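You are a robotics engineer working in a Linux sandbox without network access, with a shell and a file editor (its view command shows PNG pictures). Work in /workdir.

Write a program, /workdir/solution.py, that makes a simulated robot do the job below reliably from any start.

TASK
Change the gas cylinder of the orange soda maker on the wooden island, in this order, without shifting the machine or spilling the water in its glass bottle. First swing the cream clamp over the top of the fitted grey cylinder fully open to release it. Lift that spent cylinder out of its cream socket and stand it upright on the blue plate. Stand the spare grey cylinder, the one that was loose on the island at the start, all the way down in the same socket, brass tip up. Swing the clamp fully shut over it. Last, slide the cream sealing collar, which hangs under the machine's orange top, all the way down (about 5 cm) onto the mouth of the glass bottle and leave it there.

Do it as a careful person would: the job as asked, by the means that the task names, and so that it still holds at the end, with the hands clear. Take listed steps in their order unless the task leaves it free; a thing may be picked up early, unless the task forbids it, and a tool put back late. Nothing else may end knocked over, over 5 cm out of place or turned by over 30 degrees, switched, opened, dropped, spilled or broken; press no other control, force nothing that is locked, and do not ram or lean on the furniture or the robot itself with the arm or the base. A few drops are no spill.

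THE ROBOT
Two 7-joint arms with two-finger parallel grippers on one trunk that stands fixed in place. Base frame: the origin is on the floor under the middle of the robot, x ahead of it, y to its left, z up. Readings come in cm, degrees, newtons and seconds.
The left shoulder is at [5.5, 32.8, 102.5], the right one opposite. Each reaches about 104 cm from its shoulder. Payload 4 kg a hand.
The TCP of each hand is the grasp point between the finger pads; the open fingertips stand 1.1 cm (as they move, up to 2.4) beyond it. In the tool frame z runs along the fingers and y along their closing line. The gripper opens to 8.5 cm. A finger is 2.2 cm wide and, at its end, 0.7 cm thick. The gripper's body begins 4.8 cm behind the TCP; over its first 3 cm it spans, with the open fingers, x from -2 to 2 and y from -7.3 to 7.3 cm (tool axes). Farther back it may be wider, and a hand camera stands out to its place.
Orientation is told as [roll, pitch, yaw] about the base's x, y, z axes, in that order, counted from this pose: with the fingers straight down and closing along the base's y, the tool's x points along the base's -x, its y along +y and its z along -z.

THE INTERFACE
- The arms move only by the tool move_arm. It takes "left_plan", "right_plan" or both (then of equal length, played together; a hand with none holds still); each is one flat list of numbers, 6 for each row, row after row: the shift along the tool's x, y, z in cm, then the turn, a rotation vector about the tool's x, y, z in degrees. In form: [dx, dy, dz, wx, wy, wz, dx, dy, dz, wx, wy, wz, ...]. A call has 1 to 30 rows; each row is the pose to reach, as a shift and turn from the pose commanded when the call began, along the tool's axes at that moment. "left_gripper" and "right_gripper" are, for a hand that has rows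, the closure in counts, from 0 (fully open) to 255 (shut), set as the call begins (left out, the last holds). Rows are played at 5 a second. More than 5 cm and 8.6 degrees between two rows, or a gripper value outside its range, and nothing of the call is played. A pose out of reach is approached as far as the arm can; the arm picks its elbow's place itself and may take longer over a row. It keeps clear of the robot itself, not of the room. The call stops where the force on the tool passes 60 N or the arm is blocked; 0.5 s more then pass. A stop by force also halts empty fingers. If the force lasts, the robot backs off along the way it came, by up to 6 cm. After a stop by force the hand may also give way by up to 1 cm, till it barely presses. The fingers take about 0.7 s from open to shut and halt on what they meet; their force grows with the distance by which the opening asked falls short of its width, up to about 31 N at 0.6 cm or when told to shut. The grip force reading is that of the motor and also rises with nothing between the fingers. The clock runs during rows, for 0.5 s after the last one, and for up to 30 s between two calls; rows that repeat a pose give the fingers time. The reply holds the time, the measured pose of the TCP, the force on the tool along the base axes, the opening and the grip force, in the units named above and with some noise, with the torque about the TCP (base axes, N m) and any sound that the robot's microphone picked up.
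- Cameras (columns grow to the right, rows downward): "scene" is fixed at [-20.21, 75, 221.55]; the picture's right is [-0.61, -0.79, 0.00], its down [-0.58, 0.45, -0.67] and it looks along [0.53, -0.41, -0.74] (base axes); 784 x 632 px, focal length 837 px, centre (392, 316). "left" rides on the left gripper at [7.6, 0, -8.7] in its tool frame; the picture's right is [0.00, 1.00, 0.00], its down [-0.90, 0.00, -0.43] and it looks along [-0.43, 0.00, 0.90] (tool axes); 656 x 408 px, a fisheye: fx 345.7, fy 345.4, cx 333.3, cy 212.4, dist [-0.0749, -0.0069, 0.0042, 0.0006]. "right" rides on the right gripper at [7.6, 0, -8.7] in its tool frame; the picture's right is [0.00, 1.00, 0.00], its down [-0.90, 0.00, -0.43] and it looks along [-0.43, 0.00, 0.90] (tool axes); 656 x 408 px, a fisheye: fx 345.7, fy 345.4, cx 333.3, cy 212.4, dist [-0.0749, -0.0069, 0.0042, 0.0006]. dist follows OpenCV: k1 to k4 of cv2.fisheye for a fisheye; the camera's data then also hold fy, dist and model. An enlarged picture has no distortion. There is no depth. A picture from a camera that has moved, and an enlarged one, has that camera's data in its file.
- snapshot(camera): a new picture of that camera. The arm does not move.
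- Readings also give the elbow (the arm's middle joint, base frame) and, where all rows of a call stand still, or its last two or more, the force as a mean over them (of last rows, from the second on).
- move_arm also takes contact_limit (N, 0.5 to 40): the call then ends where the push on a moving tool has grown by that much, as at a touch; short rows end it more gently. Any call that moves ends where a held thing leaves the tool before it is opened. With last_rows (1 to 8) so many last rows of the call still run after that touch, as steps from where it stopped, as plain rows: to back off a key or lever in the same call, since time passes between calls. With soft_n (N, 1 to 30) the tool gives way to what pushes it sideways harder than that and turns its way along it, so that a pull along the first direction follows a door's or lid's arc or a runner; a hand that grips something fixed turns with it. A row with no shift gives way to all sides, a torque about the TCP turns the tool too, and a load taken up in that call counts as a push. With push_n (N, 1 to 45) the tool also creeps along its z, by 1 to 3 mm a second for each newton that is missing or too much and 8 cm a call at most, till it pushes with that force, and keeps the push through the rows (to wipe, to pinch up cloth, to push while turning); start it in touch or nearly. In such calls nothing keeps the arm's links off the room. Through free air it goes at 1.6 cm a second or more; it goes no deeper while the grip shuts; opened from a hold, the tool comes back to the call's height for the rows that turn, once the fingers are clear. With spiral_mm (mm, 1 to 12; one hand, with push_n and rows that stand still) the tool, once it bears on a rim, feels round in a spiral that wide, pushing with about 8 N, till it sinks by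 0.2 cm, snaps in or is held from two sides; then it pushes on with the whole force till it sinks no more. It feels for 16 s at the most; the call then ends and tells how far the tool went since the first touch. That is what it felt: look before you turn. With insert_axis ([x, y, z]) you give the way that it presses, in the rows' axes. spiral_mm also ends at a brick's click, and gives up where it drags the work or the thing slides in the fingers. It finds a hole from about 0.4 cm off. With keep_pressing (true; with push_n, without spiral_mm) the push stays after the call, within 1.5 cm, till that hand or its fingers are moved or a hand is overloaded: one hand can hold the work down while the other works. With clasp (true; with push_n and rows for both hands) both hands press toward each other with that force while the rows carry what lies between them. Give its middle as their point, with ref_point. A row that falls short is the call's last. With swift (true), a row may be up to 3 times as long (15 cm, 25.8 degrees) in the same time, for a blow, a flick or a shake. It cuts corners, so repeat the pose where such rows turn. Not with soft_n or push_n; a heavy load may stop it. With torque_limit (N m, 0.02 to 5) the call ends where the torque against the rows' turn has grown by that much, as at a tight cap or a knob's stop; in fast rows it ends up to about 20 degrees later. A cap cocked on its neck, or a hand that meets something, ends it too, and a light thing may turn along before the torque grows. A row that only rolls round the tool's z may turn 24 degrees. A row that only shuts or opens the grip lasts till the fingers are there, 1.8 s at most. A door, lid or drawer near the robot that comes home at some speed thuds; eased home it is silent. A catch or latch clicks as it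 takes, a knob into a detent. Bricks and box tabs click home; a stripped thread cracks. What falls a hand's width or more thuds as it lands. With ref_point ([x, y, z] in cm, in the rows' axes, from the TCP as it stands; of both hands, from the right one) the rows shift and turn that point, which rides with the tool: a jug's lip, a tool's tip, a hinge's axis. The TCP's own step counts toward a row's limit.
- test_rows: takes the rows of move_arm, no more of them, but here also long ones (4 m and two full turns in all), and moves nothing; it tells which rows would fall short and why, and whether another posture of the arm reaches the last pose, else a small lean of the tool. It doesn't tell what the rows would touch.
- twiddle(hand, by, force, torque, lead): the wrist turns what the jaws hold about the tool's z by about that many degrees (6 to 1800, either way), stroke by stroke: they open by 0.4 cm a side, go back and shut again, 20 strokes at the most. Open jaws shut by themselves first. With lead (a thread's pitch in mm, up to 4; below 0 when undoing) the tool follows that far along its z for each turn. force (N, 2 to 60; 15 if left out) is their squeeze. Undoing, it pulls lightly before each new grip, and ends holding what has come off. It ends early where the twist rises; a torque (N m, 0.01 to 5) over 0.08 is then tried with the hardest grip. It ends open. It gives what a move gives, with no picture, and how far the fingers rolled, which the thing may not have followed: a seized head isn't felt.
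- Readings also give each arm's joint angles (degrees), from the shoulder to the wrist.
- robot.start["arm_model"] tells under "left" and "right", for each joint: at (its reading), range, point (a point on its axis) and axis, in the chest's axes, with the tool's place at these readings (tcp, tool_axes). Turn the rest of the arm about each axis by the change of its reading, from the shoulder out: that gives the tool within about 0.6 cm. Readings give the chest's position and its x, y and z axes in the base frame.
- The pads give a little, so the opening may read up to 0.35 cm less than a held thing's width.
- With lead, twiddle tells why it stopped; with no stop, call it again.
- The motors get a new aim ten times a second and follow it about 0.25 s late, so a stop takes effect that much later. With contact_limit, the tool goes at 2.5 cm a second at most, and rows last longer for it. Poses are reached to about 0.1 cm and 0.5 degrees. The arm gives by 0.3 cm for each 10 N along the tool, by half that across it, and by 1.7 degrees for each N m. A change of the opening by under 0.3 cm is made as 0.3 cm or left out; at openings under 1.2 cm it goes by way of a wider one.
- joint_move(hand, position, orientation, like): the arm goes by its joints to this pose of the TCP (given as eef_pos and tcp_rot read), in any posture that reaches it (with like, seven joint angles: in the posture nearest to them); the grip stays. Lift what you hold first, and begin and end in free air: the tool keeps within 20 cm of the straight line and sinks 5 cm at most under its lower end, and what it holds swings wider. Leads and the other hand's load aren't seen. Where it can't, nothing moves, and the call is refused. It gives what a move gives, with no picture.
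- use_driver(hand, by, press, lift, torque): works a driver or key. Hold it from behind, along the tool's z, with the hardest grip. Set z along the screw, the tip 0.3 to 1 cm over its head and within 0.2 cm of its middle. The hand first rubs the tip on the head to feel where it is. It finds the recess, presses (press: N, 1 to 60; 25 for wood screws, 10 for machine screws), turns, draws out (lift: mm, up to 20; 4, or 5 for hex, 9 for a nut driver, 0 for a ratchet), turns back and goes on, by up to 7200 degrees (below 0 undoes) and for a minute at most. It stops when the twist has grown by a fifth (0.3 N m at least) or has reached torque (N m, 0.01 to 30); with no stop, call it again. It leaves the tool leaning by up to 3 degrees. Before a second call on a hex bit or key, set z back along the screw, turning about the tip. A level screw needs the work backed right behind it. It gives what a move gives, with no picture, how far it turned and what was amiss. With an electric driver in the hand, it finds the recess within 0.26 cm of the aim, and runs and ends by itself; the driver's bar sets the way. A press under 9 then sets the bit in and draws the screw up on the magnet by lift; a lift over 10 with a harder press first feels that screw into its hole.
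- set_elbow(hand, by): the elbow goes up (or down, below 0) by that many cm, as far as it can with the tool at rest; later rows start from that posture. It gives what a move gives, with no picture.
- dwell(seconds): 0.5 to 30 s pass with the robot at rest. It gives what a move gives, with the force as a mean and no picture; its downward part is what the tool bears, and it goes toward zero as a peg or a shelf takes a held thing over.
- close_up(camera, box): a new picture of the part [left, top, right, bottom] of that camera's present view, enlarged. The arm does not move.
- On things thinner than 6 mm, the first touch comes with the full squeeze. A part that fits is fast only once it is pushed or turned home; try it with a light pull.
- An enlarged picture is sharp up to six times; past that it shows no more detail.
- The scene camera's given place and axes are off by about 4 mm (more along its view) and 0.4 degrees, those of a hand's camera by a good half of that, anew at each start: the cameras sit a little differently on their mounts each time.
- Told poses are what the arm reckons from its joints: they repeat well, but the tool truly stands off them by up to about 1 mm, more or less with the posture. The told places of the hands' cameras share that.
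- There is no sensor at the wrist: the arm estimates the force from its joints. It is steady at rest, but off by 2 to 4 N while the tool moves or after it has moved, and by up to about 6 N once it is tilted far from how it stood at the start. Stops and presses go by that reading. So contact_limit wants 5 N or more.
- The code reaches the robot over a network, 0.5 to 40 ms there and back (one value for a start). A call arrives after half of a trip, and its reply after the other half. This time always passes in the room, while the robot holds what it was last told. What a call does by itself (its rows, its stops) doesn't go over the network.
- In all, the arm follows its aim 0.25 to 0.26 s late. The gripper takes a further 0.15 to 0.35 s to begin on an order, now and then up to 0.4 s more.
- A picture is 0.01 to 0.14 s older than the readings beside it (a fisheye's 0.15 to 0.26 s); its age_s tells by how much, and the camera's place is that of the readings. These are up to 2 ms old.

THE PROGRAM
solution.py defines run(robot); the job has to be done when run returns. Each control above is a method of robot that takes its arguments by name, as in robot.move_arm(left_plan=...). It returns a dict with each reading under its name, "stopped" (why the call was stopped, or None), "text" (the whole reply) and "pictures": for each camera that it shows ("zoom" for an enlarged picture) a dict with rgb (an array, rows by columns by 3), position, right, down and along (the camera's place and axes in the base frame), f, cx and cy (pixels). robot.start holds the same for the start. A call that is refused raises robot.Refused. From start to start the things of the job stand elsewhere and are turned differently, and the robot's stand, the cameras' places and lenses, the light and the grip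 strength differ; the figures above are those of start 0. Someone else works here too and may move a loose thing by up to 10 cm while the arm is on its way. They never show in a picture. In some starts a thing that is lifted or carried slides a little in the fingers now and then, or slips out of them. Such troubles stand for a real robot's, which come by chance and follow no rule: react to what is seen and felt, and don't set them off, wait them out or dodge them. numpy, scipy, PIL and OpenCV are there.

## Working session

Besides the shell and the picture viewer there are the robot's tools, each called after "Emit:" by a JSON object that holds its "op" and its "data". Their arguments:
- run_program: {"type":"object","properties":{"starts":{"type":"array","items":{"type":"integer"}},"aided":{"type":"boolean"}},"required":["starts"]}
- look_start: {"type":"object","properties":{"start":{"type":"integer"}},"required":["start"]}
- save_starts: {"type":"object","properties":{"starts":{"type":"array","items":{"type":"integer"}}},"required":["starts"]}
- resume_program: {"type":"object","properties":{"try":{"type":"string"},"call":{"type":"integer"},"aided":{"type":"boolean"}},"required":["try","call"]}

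Start 0 reads:
time: 0.0
left_eef_pos: [37.39, 33.53, 112.91]
left_tcp_rot: [0.0, -0.1, 0.0]
left_ft_force: [0.0, 0.0, 0.0]
left_torque: [0.0, 0.0, 0.0]
left_finger_gap: 8.51
left_finger_force: 0.0
left_joint angles: [-109.5, -21.7, -76.6, 89.9, -21.2, 94.9, -148.0]
left_elbow: [10.39, 17.49, 141.41]
right_eef_pos: [37.32, -33.55, 112.91]
right_tcp_rot: [-0.1, 0.0, 0.0]
right_ft_force: [0.0, 0.0, 0.0]
right_torque: [0.0, 0.0, 0.0]
right_finger_gap: 8.51
right_finger_force: 0.0
right_joint angles: [116.8, -42.0, 60.0, 92.8, 37.4, 107.4, 128.2]
right_elbow: [19.29, -57.39, 134.09]
chest position: [-0.02, 0.02, 102.48]
chest axes: [[1.0, 0.0, 0.0], [0.0, 1.0, 0.0], [0.0, 0.0, 1.0]]
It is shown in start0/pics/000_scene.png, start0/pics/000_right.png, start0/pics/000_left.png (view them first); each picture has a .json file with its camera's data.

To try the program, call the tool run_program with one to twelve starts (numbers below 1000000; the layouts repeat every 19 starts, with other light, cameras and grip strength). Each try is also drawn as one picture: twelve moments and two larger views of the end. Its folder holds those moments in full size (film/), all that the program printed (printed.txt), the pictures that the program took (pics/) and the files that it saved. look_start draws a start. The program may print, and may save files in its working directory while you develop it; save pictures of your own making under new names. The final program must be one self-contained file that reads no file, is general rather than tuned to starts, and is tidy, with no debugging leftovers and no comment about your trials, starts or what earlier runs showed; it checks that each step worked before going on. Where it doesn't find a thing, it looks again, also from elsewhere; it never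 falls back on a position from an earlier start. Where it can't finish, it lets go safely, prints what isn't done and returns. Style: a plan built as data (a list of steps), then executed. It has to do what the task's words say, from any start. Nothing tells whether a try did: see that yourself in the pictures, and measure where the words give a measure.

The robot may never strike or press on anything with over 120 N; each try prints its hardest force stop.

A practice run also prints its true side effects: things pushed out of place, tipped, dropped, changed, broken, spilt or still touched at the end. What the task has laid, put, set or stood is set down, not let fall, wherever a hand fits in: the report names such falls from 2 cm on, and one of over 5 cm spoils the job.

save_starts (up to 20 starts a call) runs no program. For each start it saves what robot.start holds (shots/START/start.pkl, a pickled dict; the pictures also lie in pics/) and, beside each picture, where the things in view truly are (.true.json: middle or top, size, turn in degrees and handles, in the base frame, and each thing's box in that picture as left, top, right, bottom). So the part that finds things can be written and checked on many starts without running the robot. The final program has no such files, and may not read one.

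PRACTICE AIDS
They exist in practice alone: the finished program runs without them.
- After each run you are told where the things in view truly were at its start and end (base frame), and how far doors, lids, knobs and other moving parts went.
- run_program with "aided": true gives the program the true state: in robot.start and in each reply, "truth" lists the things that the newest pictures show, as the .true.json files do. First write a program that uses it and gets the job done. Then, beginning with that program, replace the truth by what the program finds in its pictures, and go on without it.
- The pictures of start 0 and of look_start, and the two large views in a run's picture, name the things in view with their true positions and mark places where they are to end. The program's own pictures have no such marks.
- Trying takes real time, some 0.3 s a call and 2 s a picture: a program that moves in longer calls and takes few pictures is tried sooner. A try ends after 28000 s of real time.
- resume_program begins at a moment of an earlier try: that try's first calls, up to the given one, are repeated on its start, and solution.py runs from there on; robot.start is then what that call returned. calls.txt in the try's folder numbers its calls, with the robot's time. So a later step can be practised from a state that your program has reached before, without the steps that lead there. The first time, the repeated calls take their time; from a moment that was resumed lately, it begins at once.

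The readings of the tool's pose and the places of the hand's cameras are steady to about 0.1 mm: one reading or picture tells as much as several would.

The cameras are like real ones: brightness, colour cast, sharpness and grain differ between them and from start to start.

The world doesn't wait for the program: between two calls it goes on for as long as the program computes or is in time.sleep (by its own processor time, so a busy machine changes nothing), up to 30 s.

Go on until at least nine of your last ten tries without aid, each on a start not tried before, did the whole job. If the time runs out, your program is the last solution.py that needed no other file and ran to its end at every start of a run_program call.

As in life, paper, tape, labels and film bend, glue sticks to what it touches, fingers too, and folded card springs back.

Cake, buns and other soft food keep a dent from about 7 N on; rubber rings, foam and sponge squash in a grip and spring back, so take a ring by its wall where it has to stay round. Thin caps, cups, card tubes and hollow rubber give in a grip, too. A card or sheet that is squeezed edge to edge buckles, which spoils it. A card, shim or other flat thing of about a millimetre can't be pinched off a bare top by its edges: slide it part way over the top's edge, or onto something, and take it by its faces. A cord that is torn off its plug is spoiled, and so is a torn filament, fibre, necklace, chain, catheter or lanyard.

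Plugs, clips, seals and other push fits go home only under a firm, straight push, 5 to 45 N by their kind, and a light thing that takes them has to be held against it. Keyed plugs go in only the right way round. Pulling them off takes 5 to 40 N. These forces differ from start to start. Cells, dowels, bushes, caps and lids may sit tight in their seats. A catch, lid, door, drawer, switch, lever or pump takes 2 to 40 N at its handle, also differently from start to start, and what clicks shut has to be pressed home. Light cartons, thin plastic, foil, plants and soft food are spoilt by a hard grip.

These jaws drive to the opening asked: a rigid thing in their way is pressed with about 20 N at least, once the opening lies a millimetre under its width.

```bash
cd /workdir; ls -laR . | head -50; cat start0/pics/*.json; nproc; free -g; python3 -c "import cv2, scipy, numpy; print(cv2.__version__, scipy.__version__, numpy.__version__)"; python3 --version
```

```text
.:
total 16
drwxr-xr-x  4 agent agent 4096 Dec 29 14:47 .
drwxr-xr-x 22 root  root  4096 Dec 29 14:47 ..
drwxr-xr-x  2 agent agent 4096 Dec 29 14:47 pics
drwxr-xr-x  3 agent agent 4096 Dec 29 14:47 start0

./pics:
total 8
drwxr-xr-x 2 agent agent 4096 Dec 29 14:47 .
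drwxr-xr-x 4 agent agent 4096 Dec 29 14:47 ..

./start0:
total 12
drwxr-xr-x 3 agent agent 4096 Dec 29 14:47 .
drwxr-xr-x 4 agent agent 4096 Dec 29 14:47 ..
drwxr-xr-x 2 agent agent 4096 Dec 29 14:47 pics

./start0/pics:
total 1436
drwxr-xr-x 2 agent agent   4096 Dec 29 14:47 .
drwxr-xr-x 3 agent agent   4096 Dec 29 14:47 ..
-rw-r--r-- 1 agent agent    272 Jan  1  1970 000_left.json
-rw-r--r-- 1 agent agent 349015 Jan  1  1970 000_left.png
-rw-r--r-- 1 agent agent    272 Jan  1  1970 000_right.json
-rw-r--r-- 1 agent agent 323244 Jan  1  1970 000_right.png
-rw-r--r-- 1 agent agent    197 Jan  1  1970 000_scene.json
-rw-r--r-- 1 agent agent 771970 Jan  1  1970 000_scene.png
{"position": [29.73, 33.56, 121.56], "right": [0.0011, 1.0, -0.0002], "down": [0.9024, -0.0009, 0.4309], "along": [0.4309, -0.0008, -0.9024], "f": 345.7, "cx": 333.3, "cy": 212.4, "fy": 345.4, "dist": [-0.0749, -0.0069, 0.0042, 0.0006], "model": "fisheye", "age_s": 0.235}{"position": [29.78, -33.44, 121.54], "right": [-0.0002, 1.0, -0.0012], "down": [0.9027, 0.0007, 0.4301], "along": [0.4302, -0.001, -0.9027], "f": 345.7, "cx": 333.3, "cy": 212.4, "fy": 345.4, "dist": [-0.0749, -0.0069, 0.0042, 0.0006], "model": "fisheye", "age_s": 0.216}{"position": [-20.21, 75.0, 221.55], "right": [-0.6137, -0.7895, 0.0], "down": [-0.5831, 0.4533, -0.6742], "along": [0.5323, -0.4138, -0.7385], "f": 837.4, "cx": 392.0, "cy": 316.0, "age_s": 0.111}2
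               total        used        free      shared  buff/cache   available
Mem:               3           0           3           0           0           3
Swap:              0           0           0
4.12.0 1.16.1 2.3.5
Python 3.13.15
```

View /workdir/start0/pics/000_scene.png

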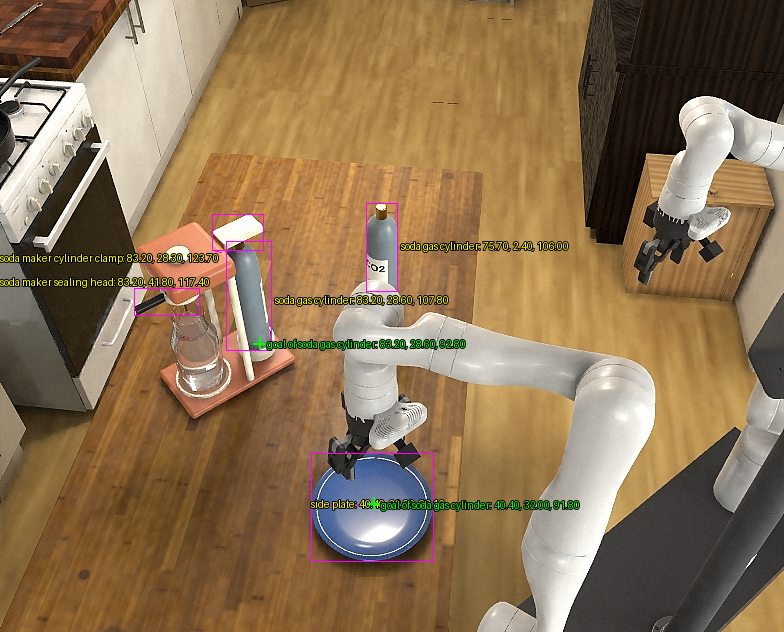

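View /workdir/start0/pics/000_right.png

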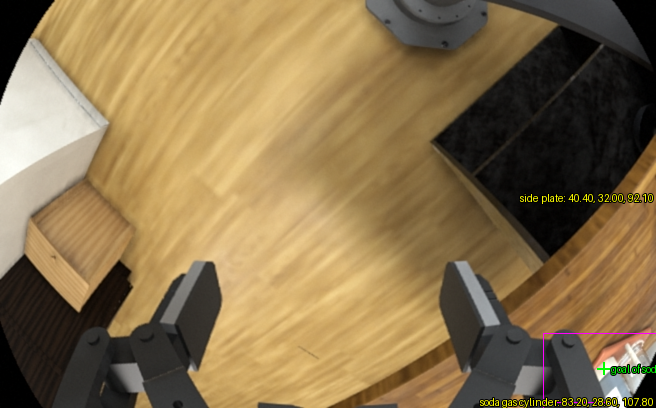

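View /workdir/start0/pics/000_left.png

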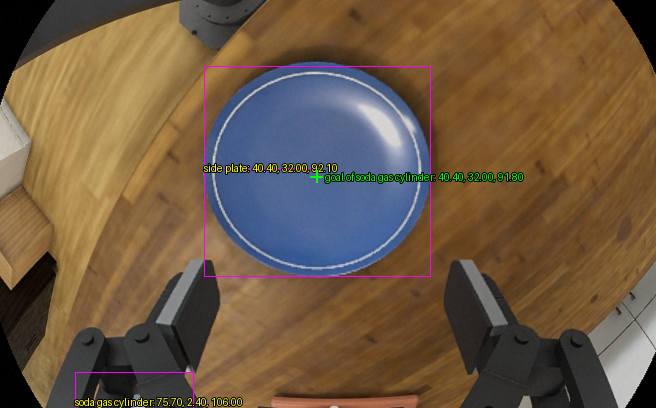

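Emit:
{"op": "save_starts", "data": {"starts": [0,1,2,3,4,5,6,7,8,9,10,11,12,13,14,15,16,17,18]}}

```text
shots/0: start.pkl, pics/000_scene.true.json, pics/000_right.true.json, pics/000_left.true.json
shots/1: start.pkl, pics/000_scene.true.json, pics/000_right.true.json, pics/000_left.true.json
shots/2: start.pkl, pics/000_scene.true.json, pics/000_right.true.json, pics/000_left.true.json
shots/3: start.pkl, pics/000_scene.true.json, pics/000_right.true.json, pics/000_left.true.json
shots/4: start.pkl, pics/000_scene.true.json, pics/000_right.true.json, pics/000_left.true.json
shots/5: start.pkl, pics/000_scene.true.json, pics/000_right.true.json, pics/000_left.true.json
shots/6: start.pkl, pics/000_scene.true.json, pics/000_right.true.json, pics/000_left.true.json
shots/7: start.pkl, pics/000_scene.true.json, pics/000_right.true.json, pics/000_left.true.json
shots/8: start.pkl, pics/000_scene.true.json, pics/000_right.true.json, pics/000_left.true.json
shots/9: start.pkl, pics/000_scene.true.json, pics/000_right.true.json, pics/000_left.true.json
shots/10: start.pkl, pics/000_scene.true.json, pics/000_right.true.json, pics/000_left.true.json
shots/11: start.pkl, pics/000_scene.true.json, pics/000_right.true.json, pics/000_left.true.json
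shots/12: start.pkl, pics/000_scene.true.json, pics/000_right.true.json, pics/000_left.true.json
shots/13: start.pkl, pics/000_scene.true.json, pics/000_right.true.json, pics/000_left.true.json
shots/14: start.pkl, pics/000_scene.true.json, pics/000_right.true.json, pics/000_left.true.json
shots/15: start.pkl, pics/000_scene.true.json, pics/000_right.true.json, pics/000_left.true.json
shots/16: start.pkl, pics/000_scene.true.json, pics/000_right.true.json, pics/000_left.true.json
shots/17: start.pkl, pics/000_scene.true.json, pics/000_right.true.json, pics/000_left.true.json
shots/18: start.pkl, pics/000_scene.true.json, pics/000_right.true.json, pics/000_left.true.json
```

```bash
cd /workdir; ls shots/0 shots/0/pics; cat shots/0/pics/000_scene.true.json; echo; python3 -c "
import pickle
d=pickle.load(open('shots/0/start.pkl','rb'))
for k,v in d.items():
    if k=='pictures':
        for c,p in v.items(): print(c,{a:(b if a!='rgb' else b.shape) for a,b in p.items()})
    else: print(k,repr(v))
"
```

```text
shots/0:
pics
start.pkl

shots/0/pics:
000_left.json
000_left.png
000_left.true.json
000_right.json
000_right.png
000_right.true.json
000_scene.json
000_scene.png
000_scene.true.json
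{"time_s": 0.0, "things": [{"name": "soda maker cylinder clamp", "centre": [83.2, 28.3, 123.7], "handles": [[83.2, 25.0, 123.8]], "moves": "turns", "axis": [-1.0, 0.0, 0.0], "pivot": [83.2, 32.4, 124.5], "now": -0.0, "shut_open": [0.0, 100.0], "box": [212, 214, 263, 250]}, {"name": "soda gas cylinder", "centre": [83.2, 28.6, 107.8], "size": [6.0, 6.0, 30.0], "yaw": 0.0, "tilt": 0, "foot_top_z": [92.8, 122.8], "box": [226, 241, 271, 350]}, {"name": "side plate", "centre": [40.4, 32.0, 92.1], "size": [21.0, 21.0, 2.1], "yaw": 9.0, "tilt": 0, "foot_top_z": [91.0, 93.1], "box": [311, 453, 433, 561]}, {"name": "soda gas cylinder", "centre": [75.7, 2.4, 106.0], "size": [6.0, 6.0, 30.0], "yaw": -161.0, "tilt": 0, "foot_top_z": [91.0, 121.0], "box": [366, 203, 397, 291]}, {"name": "soda maker cylinder bay", "top": [83.2, 28.6, 92.8], "size": [6.5, 6.5], "yaw": -180.0}, {"name": "soda maker sealing head", "centre": [83.2, 41.8, 117.4], "handles": [[83.2, 47.3, 117.3]], "moves": "slides", "axis": [0.0, 0.0, -1.0], "now": 0.06, "shut_open": [0.0, 5.3], "box": [134, 288, 199, 315]}]}
stopped None
text 'time: 0.0\nleft_eef_pos: [37.39, 33.53, 112.91]\nleft_tcp_rot: [0.0, -0.1, 0.0]\nleft_ft_force: [0.0, 0.0, 0.0]\nleft_torque: [0.0, 0.0, 0.0]\nleft_finger_gap: 8.51\nleft_finger_force: 0.0\nleft_joint angles: [-109.5, -21.7, -76.6, 89.9, -21.2, 94.9, -148.0]\nleft_elbow: [10.39, 17.49, 141.41]\nright_eef_pos: [37.32, -33.55, 112.91]\nright_tcp_rot: [-0.1, 0.0, 0.0]\nright_ft_force: [0.0, 0.0, 0.0]\nright_torque: [0.0, 0.0, 0.0]\nright_finger_gap: 8.51\nright_finger_force: 0.0\nright_joint angles: [116.8, -42.0, 60.0, 92.8, 37.4, 107.4, 128.2]\nright_elbow: [19.29, -57.39, 134.09]\nchest position: [-0.02, 0.02, 102.48]\nchest axes: [[1.0, 0.0, 0.0], [0.0, 1.0, 0.0], [0.0, 0.0, 1.0]]'
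time 0.0
left_eef_pos [37.39, 33.53, 112.91]
left_tcp_rot [0.0, -0.1, 0.0]
left_ft_force [0.0, 0.0, 0.0]
left_torque [0.0, 0.0, 0.0]
left_finger_gap 8.51
left_finger_force 0.0
left_joint angles [-109.5, -21.7, -76.6, 89.9, -21.2, 94.9, -148.0]
left_elbow [10.39, 17.49, 141.41]
right_eef_pos [37.32, -33.55, 112.91]
right_tcp_rot [-0.1, 0.0, 0.0]
right_ft_force [0.0, 0.0, 0.0]
right_torque [0.0, 0.0, 0.0]
right_finger_gap 8.51
right_finger_force 0.0
right_joint angles [116.8, -42.0, 60.0, 92.8, 37.4, 107.4, 128.2]
right_elbow [19.29, -57.39, 134.09]
chest position [-0.02, 0.02, 102.48]
chest axes [[1.0, 0.0, 0.0], [0.0, 1.0, 0.0], [0.0, 0.0, 1.0]]
scene {'position': array([-20.21,  75.  , 221.55]), 'right': array([-0.6137, -0.7895,  0.    ]), 'down': array([-0.5831,  0.4533, -0.6742]), 'along': array([ 0.5323, -0.4138, -0.7385]), 'f': 837.4, 'cx': 392.0, 'cy': 316.0, 'age_s': 0.111, 'rgb': (632, 784, 3)}
right {'position': array([ 29.78, -33.44, 121.54]), 'right': array([-2.0e-04,  1.0e+00, -1.2e-03]), 'down': array([9.027e-01, 7.000e-04, 4.301e-01]), 'along': array([ 0.4302, -0.001 , -0.9027]), 'f': 345.7, 'cx': 333.3, 'cy': 212.4, 'fy': 345.4, 'dist': array([-0.0749, -0.0069,  0.0042,  0.0006]), 'model': 'fisheye', 'age_s': 0.216, 'rgb': (408, 656, 3)}
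left {'position': array([ 29.73,  33.56, 121.56]), 'right': array([ 1.1e-03,  1.0e+00, -2.0e-04]), 'down': array([ 9.024e-01, -9.000e-04,  4.309e-01]), 'along': array([ 4.309e-01, -8.000e-04, -9.024e-01]), 'f': 345.7, 'cx': 333.3, 'cy': 212.4, 'fy': 345.4, 'dist': array([-0.0749, -0.0069,  0.0042,  0.0006]), 'model': 'fisheye', 'age_s': 0.235, 'rgb': (408, 656, 3)}
arm_model {'left': {'at': [-109.51, -21.65, -76.63, 89.89, -21.16, 94.93, -148.04], 'range': [[-175.0, 175.0], [-126.0, 126.0], [-175.0, 175.0], [2.0, 145.0], [-175.0, 175.0], [-117.0, 117.0], [-175.0, 175.0]], 'point': [[6.0, 33.0, -12.84], [5.49, 32.82, 0.0], [7.48, 25.29, 19.55], [10.41, 17.48, 38.88], [28.36, 27.96, 40.47], [37.33, 33.53, 41.39], [37.36, 33.52, 24.64]], 'axis': [[0.0, 0.0, -1.0], [-0.9426, -0.3339, 0.0], [0.1232, -0.3478, 0.9294], [-0.5199, 0.7751, 0.359], [0.8455, 0.5268, 0.0872], [-0.5287, 0.8488, -0.0006], [0.0013, 0.0001, -1.0]], 'slides': [False, False, False, False, False, False, False], 'tcp': [37.38, 33.52, 10.44], 'tool_axes': [[-1.0, 0.0007, -0.0013], [0.0007, 1.0, 0.0001], [0.0013, 0.0001, -1.0]]}, 'right': {'at': [116.85, -41.97, 60.0, 92.77, 37.41, 107.37, 128.2], 'range': [[-175.0, 175.0], [-126.0, 126.0], [-175.0, 175.0], [2.0, 145.0], [-175.0, 175.0], [-117.0, 117.0], [-175.0, 175.0]], 'point': [[6.0, -33.0, -12.84], [6.48, -32.76, 0.0], [13.4, -45.02, 15.64], [19.29, -57.35, 31.65], [31.11, -41.49, 38.23], [37.34, -33.52, 41.39], [37.33, -33.53, 24.65]], 'axis': [[0.0, 0.0, 1.0], [-0.8922, -0.4516, 0.0], [-0.302, 0.5967, -0.7434], [-0.7368, 0.3487, 0.5792], [-0.5896, -0.7507, -0.2981], [-0.7863, 0.6179, -0.0009], [-0.0004, 0.001, 1.0]], 'slides': [False, False, False, False, False, False, False], 'tcp': [37.34, -33.54, 10.44], 'tool_axes': [[-1.0, -0.0006, -0.0004], [-0.0006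, 1.0, -0.001], [0.0004, -0.001, -1.0]]}}
```

```bash
cd /workdir; mkdir -p v; python3 -c "
from PIL import Image
for g in range(5):
    im=Image.new('RGB',(784*2,632*2))
    for i in range(4):
        s=g*4+i
        if s>18: break
        im.paste(Image.open(f'shots/{s}/pics/000_scene.png'),((i%2)*784,(i//2)*632))
    im.save(f'v/m{g}.png')
"
```

```text
(no output)
```

View /workdir/v/m0.png

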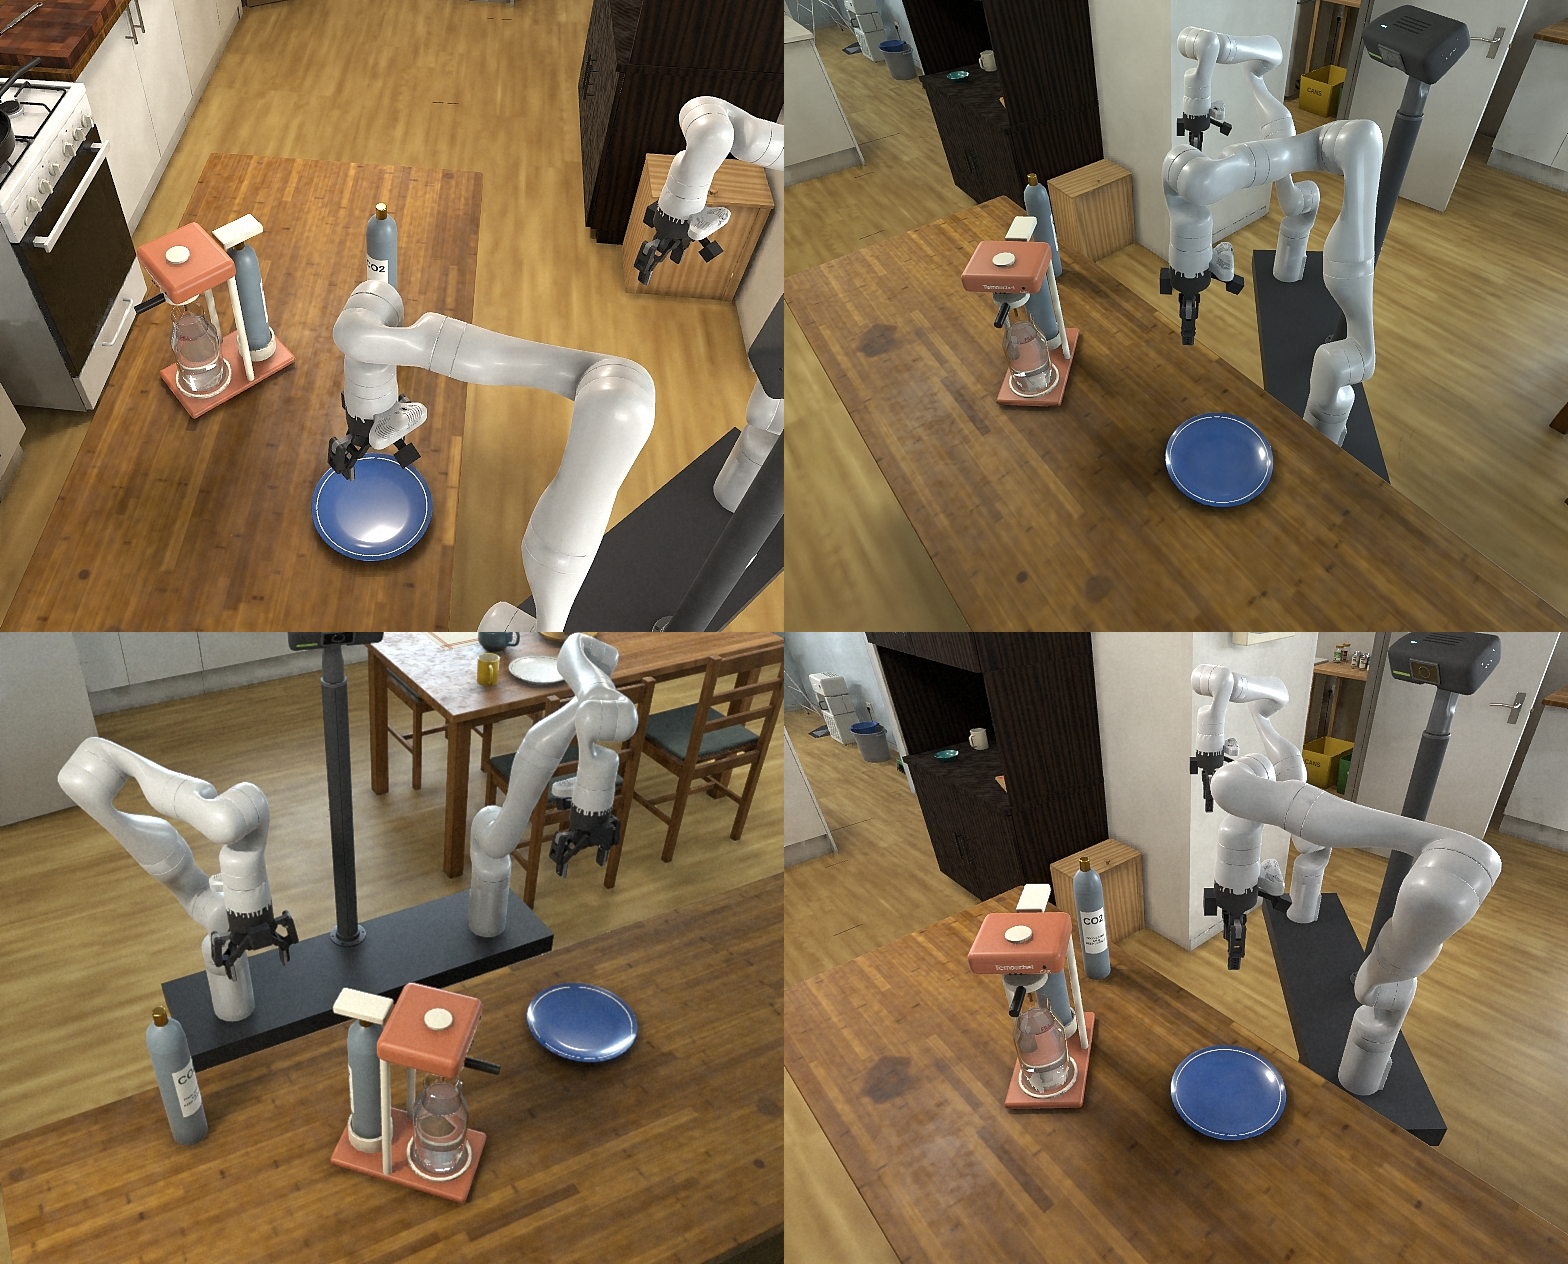

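View /workdir/v/m1.png

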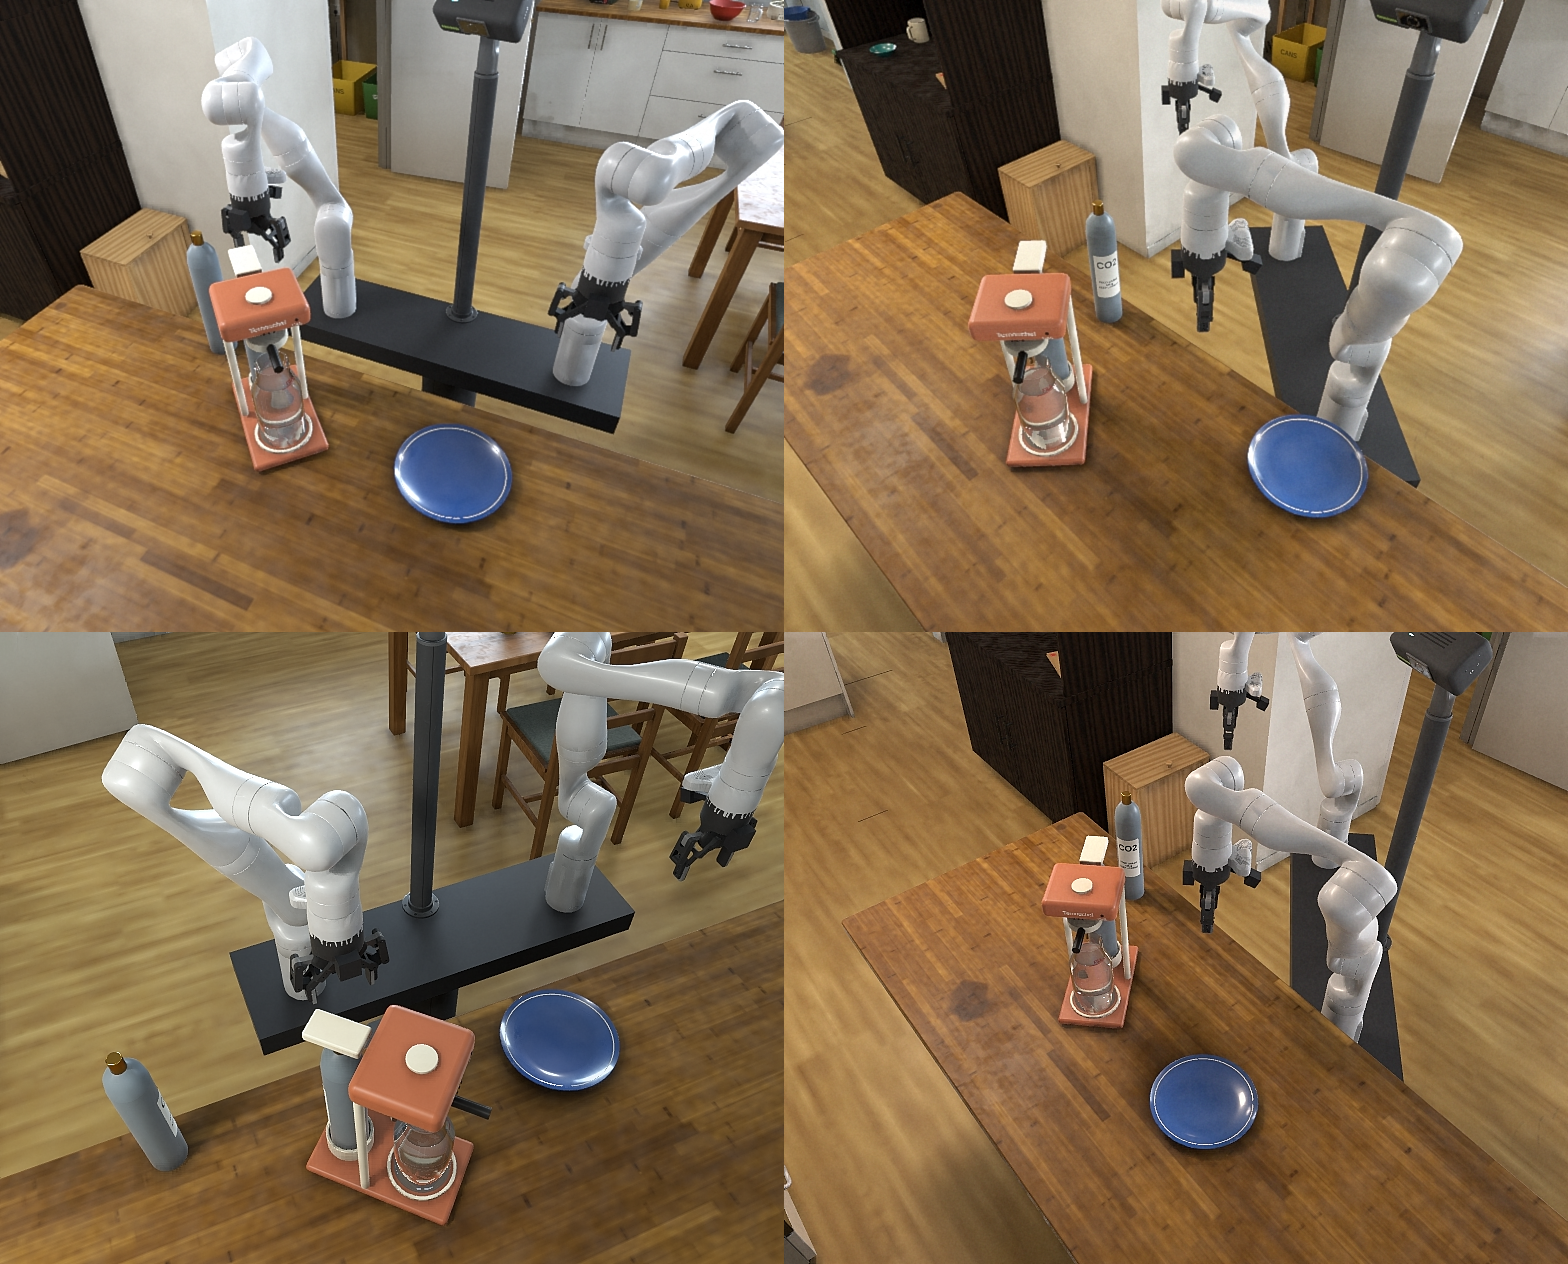

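```bash
cd /workdir; cat > truth.py <<'E'
import json,pickle,numpy as np
def load(s):
    d=pickle.load(open(f'/workdir/shots/{s}/start.pkl','rb'))
    T={}
    for c in ['scene','left','right']:
        for t in json.load(open(f'/workdir/shots/{s}/pics/000_{c}.true.json'))['things']:
            n=t['name']
            if n=='soda gas cylinder':
                n='spare' if t['foot_top_z'][0]<t['centre'][2]-14 and any(u['name']=='side plate' and abs(u['foot_top_z'][0]-t['foot_top_z'][0])<.5 for u in json.load(open(f'/workdir/shots/{s}/pics/000_scene.true.json'))['things']) else 'spent'
            T.setdefault(n,t)
    return d,T
if __name__=='__main__':
  for s in range(19):
    d,T=load(s)
    b=T['soda maker cylinder bay'];c=T['soda maker cylinder clamp'];h=T.get('soda maker sealing head')
    print(s,'bay',b['top'],b['yaw'],'hd',h and h['handles'],'spare',T['spare']['centre'],T['spare']['size'],'plate',T['side plate']['centre'],T['side plate']['size'],[k for k in T if k not in('spare','spent','side plate') and 'soda' not in k])
    print('    piv',c['pivot'],c['handles'],c['axis'],c['shut_open'],h and h['shut_open'],'cam',d['pictures']['scene']['position'],d['pictures']['scene']['f'],d['left_eef_pos'],d['right_eef_pos'],d['chest position'])
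E
python3 truth.py
```

```text
0 bay [83.2, 28.6, 92.8] -180.0 hd [[83.2, 47.3, 117.3]] spare [75.7, 2.4, 106.0] [6.0, 6.0, 30.0] plate [40.4, 32.0, 92.1] [21.0, 21.0, 2.1] []
    piv [83.2, 32.4, 124.5] [[83.2, 25.0, 123.8]] [-1.0, 0.0, 0.0] [0.0, 100.0] [0.0, 5.3] cam [-20.21  75.   221.55] 837.4 [37.39, 33.53, 112.91] [37.32, -33.55, 112.91] [-0.02, 0.02, 102.48]
1 bay [71.4, 19.6, 92.8] -180.0 hd [[71.4, 38.3, 117.3]] spare [76.8, -8.6, 106.0] [6.0, 6.0, 30.0] plate [30.8, 49.7, 92.1] [21.0, 21.0, 2.1] []
    piv [71.4, 23.4, 124.5] [[71.4, 16.0, 123.8]] [-1.0, 0.0, 0.0] [0.0, 100.0] [0.0, 5.3] cam [ 36.56 107.35 182.36] 528.0 [37.4, 33.5, 112.93] [37.37, -33.57, 112.9] [0.02, -0.03, 102.48]
2 bay [64.4, -24.9, 92.8] 135.0 hd [[77.6, -11.7, 117.3]] spare [49.1, -52.4, 106.0] [6.0, 6.0, 30.0] plate [57.7, 22.8, 92.1] [21.0, 21.0, 2.1] []
    piv [67.1, -22.2, 124.5] [[61.8, -27.5, 123.8]] [-0.71, 0.71, 0.0] [0.0, 100.0] [0.0, 5.3] cam [147.32 -59.35 214.02] 868.2 [37.36, 33.52, 112.95] [37.32, -33.53, 112.89] [-0.0, 0.01, 102.47]
3 bay [71.7, 33.5, 92.8] -180.0 hd [[71.7, 52.2, 117.3]] spare [65.7, 13.9, 106.0] [6.0, 6.0, 30.0] plate [38.4, 49.4, 92.1] [21.0, 21.0, 2.1] []
    piv [71.7, 37.3, 124.5] [[71.7, 29.9, 123.8]] [-1.0, 0.0, 0.0] [0.0, 100.0] [0.0, 5.3] cam [ 48.48 110.71 173.39] 542.2 [37.4, 33.56, 112.93] [37.26, -33.5, 112.94] [0.0, -0.02, 102.49]
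4 bay [54.3, -23.6, 92.8] 135.0 hd [[67.5, -10.4, 117.3]] spare [46.3, -40.7, 106.0] [6.0, 6.0, 30.0] plate [58.6, 17.4, 92.1] [21.0, 21.0, 2.1] []
    piv [57.0, -20.9, 124.5] [[51.7, -26.2, 123.8]] [-0.71, 0.71, 0.0] [0.0, 100.0] [0.0, 5.3] cam [120.32  31.42 181.77] 586.9 [37.36, 33.53, 113.02] [37.33, -33.55, 112.92] [-0.0, 0.01, 102.46]
5 bay [65.9, 32.2, 92.8] -180.0 hd [[65.9, 50.9, 117.3]] spare [56.1, 11.2, 106.0] [6.0, 6.0, 30.0] plate [19.3, 52.8, 92.1] [21.0, 21.0, 2.1] []
    piv [65.9, 36.0, 124.5] [[65.9, 28.6, 123.8]] [-1.0, 0.0, 0.0] [0.0, 100.0] [0.0, 5.3] cam [ 45.22 111.28 185.  ] 593.1 [37.34, 33.54, 112.91] [37.35, -33.53, 112.92] [0.01, 0.0, 102.48]
6 bay [52.2, -38.6, 92.8] 135.0 hd [[65.4, -25.4, 117.3]] spare [42.7, -66.2, 106.0] [6.0, 6.0, 30.0] plate [48.6, 2.1, 92.1] [21.0, 21.0, 2.1] []
    piv [54.9, -35.9, 124.5] [[49.6, -41.2, 123.8]] [-0.71, 0.71, 0.0] [0.0, 100.0] [0.0, 5.3] cam [ 99.89 -50.75 200.96] 716.4 [37.38, 33.46, 112.91] [37.4, -33.57, 112.88] [-0.01, 0.0, 102.47]
7 bay [60.8, 30.2, 92.8] -180.0 hd [[60.8, 48.9, 117.3]] spare [58.3, 6.1, 106.0] [6.0, 6.0, 30.0] plate [35.4, 64.8, 92.1] [21.0, 21.0, 2.1] []
    piv [60.8, 34.0, 124.5] [[60.8, 26.6, 123.8]] [-1.0, 0.0, 0.0] [0.0, 100.0] [0.0, 5.3] cam [ 32.32 140.42 216.52] 733.3 [37.4, 33.55, 112.93] [37.36, -33.56, 112.89] [0.0, -0.0, 102.49]
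8 bay [64.4, -20.6, 92.8] 135.0 hd [[77.6, -7.4, 117.3]] spare [51.5, -45.3, 106.0] [6.0, 6.0, 30.0] plate [61.2, 10.8, 92.1] [21.0, 21.0, 2.1] []
    piv [67.1, -17.9, 124.5] [[61.8, -23.2, 123.8]] [-0.71, 0.71, 0.0] [0.0, 100.0] [0.0, 5.3] cam [ 92.96  93.43 192.89] 777.1 [37.38, 33.54, 112.93] [37.33, -33.53, 112.94] [0.01, 0.01, 102.47]
9 bay [69.4, -22.3, 92.8] 135.0 hd [[82.6, -9.1, 117.3]] spare [54.9, -27.3, 106.0] [6.0, 6.0, 30.0] plate [87.2, 17.4, 92.1] [21.0, 21.0, 2.1] []
    piv [72.1, -19.6, 124.5] [[66.8, -24.9, 123.8]] [-0.71, 0.71, 0.0] [0.0, 100.0] [0.0, 5.3] cam [106.3   72.39 181.64] 502.6 [37.35, 33.52, 112.96] [37.39, -33.58, 112.95] [-0.0, -0.01, 102.48]
10 bay [75.5, 15.5, 92.8] -180.0 hd [[75.5, 34.2, 117.3]] spare [74.1, -10.0, 106.0] [6.0, 6.0, 30.0] plate [34.9, 33.2, 92.1] [21.0, 21.0, 2.1] []
    piv [75.5, 19.3, 124.5] [[75.5, 11.9, 123.8]] [-1.0, 0.0, 0.0] [0.0, 100.0] [0.0, 5.3] cam [110.21  38.12 193.96] 775.6 [37.38, 33.56, 112.9] [37.37, -33.52, 112.9] [-0.01, -0.0, 102.48]
11 bay [84.7, 20.5, 92.8] -180.0 hd [[84.7, 39.2, 117.3]] spare [75.6, 5.4, 106.0] [6.0, 6.0, 30.0] plate [50.9, 45.1, 92.1] [21.0, 21.0, 2.1] []
    piv [84.7, 24.3, 124.5] [[84.7, 16.9, 123.8]] [-1.0, 0.0, 0.0] [0.0, 100.0] [0.0, 5.3] cam [ 10.88  97.17 178.4 ] 558.3 [37.39, 33.53, 112.96] [37.34, -33.53, 112.93] [-0.01, 0.02, 102.49]
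12 bay [67.5, 12.8, 92.8] -180.0 hd [[67.5, 31.5, 117.3]] spare [74.1, -6.4, 106.0] [6.0, 6.0, 30.0] plate [42.2, 52.0, 92.1] [21.0, 21.0, 2.1] []
    piv [67.5, 16.6, 124.5] [[67.5, 9.2, 123.8]] [-1.0, 0.0, 0.0] [0.0, 100.0] [0.0, 5.3] cam [ 81.9  122.38 214.33] 774.3 [37.4, 33.53, 112.96] [37.34, -33.53, 112.9] [0.01, -0.01, 102.48]
13 bay [86.1, 26.1, 92.8] -180.0 hd [[86.1, 44.8, 117.3]] spare [79.0, 6.3, 106.0] [6.0, 6.0, 30.0] plate [67.5, 59.6, 92.1] [21.0, 21.0, 2.1] []
    piv [86.1, 29.9, 124.5] [[86.1, 22.5, 123.8]] [-1.0, 0.0, 0.0] [0.0, 100.0] [0.0, 5.3] cam [ -6.5   69.63 201.33] 726.1 [37.37, 33.49, 112.94] [37.37, -33.53, 112.93] [-0.01, 0.02, 102.48]
14 bay [63.1, 36.7, 92.8] -180.0 hd [[63.1, 55.4, 117.3]] spare [68.5, 23.3, 106.0] [6.0, 6.0, 30.0] plate [22.1, 53.2, 92.1] [21.0, 21.0, 2.1] []
    piv [63.1, 40.5, 124.5] [[63.1, 33.1, 123.8]] [-1.0, 0.0, 0.0] [0.0, 100.0] [0.0, 5.3] cam [ 63.57 145.8  190.26] 856.7 [37.4, 33.53, 112.93] [37.32, -33.54, 112.95] [-0.01, -0.01, 102.48]
15 bay [83.9, 35.4, 92.8] -180.0 hd [[83.9, 54.1, 117.3]] spare [83.0, 10.2, 106.0] [6.0, 6.0, 30.0] plate [47.4, 77.4, 92.1] [21.0, 21.0, 2.1] []
    piv [83.9, 39.2, 124.5] [[83.9, 31.8, 123.8]] [-1.0, 0.0, 0.0] [0.0, 100.0] [0.0, 5.3] cam [-22.4   90.5  203.85] 634.7 [37.41, 33.55, 112.97] [37.35, -33.52, 112.98] [0.01, 0.0, 102.49]
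16 bay [65.3, 10.6, 92.8] -180.0 hd [[65.3, 29.3, 117.3]] spare [80.0, -9.6, 106.0] [6.0, 6.0, 30.0] plate [35.9, 42.3, 92.1] [21.0, 21.0, 2.1] []
    piv [65.3, 14.4, 124.5] [[65.3, 7.0, 123.8]] [-1.0, 0.0, 0.0] [0.0, 100.0] [0.0, 5.3] cam [ 22.7  101.28 176.77] 509.2 [37.39, 33.51, 112.95] [37.33, -33.55, 112.91] [0.02, -0.02, 102.48]
17 bay [78.1, 20.0, 92.8] -180.0 hd [[78.1, 38.7, 117.3]] spare [81.8, -11.1, 106.0] [6.0, 6.0, 30.0] plate [39.7, 51.3, 92.1] [21.0, 21.0, 2.1] []
    piv [78.1, 23.8, 124.5] [[78.1, 16.4, 123.8]] [-1.0, 0.0, 0.0] [0.0, 100.0] [0.0, 5.3] cam [105.82  40.84 215.12] 749.0 [37.41, 33.52, 113.02] [37.28, -33.54, 112.96] [-0.01, 0.01, 102.47]
18 bay [70.5, 27.6, 92.8] -180.0 hd [[70.5, 46.3, 117.3]] spare [73.9, -3.6, 106.0] [6.0, 6.0, 30.0] plate [33.5, 50.8, 92.1] [21.0, 21.0, 2.1] []
    piv [70.5, 31.4, 124.5] [[70.5, 24.0, 123.8]] [-1.0, 0.0, 0.0] [0.0, 100.0] [0.0, 5.3] cam [ 52.56 105.38 183.96] 563.3 [37.36, 33.55, 112.92] [37.34, -33.52, 112.91] [0.0, 0.02, 102.47]
```

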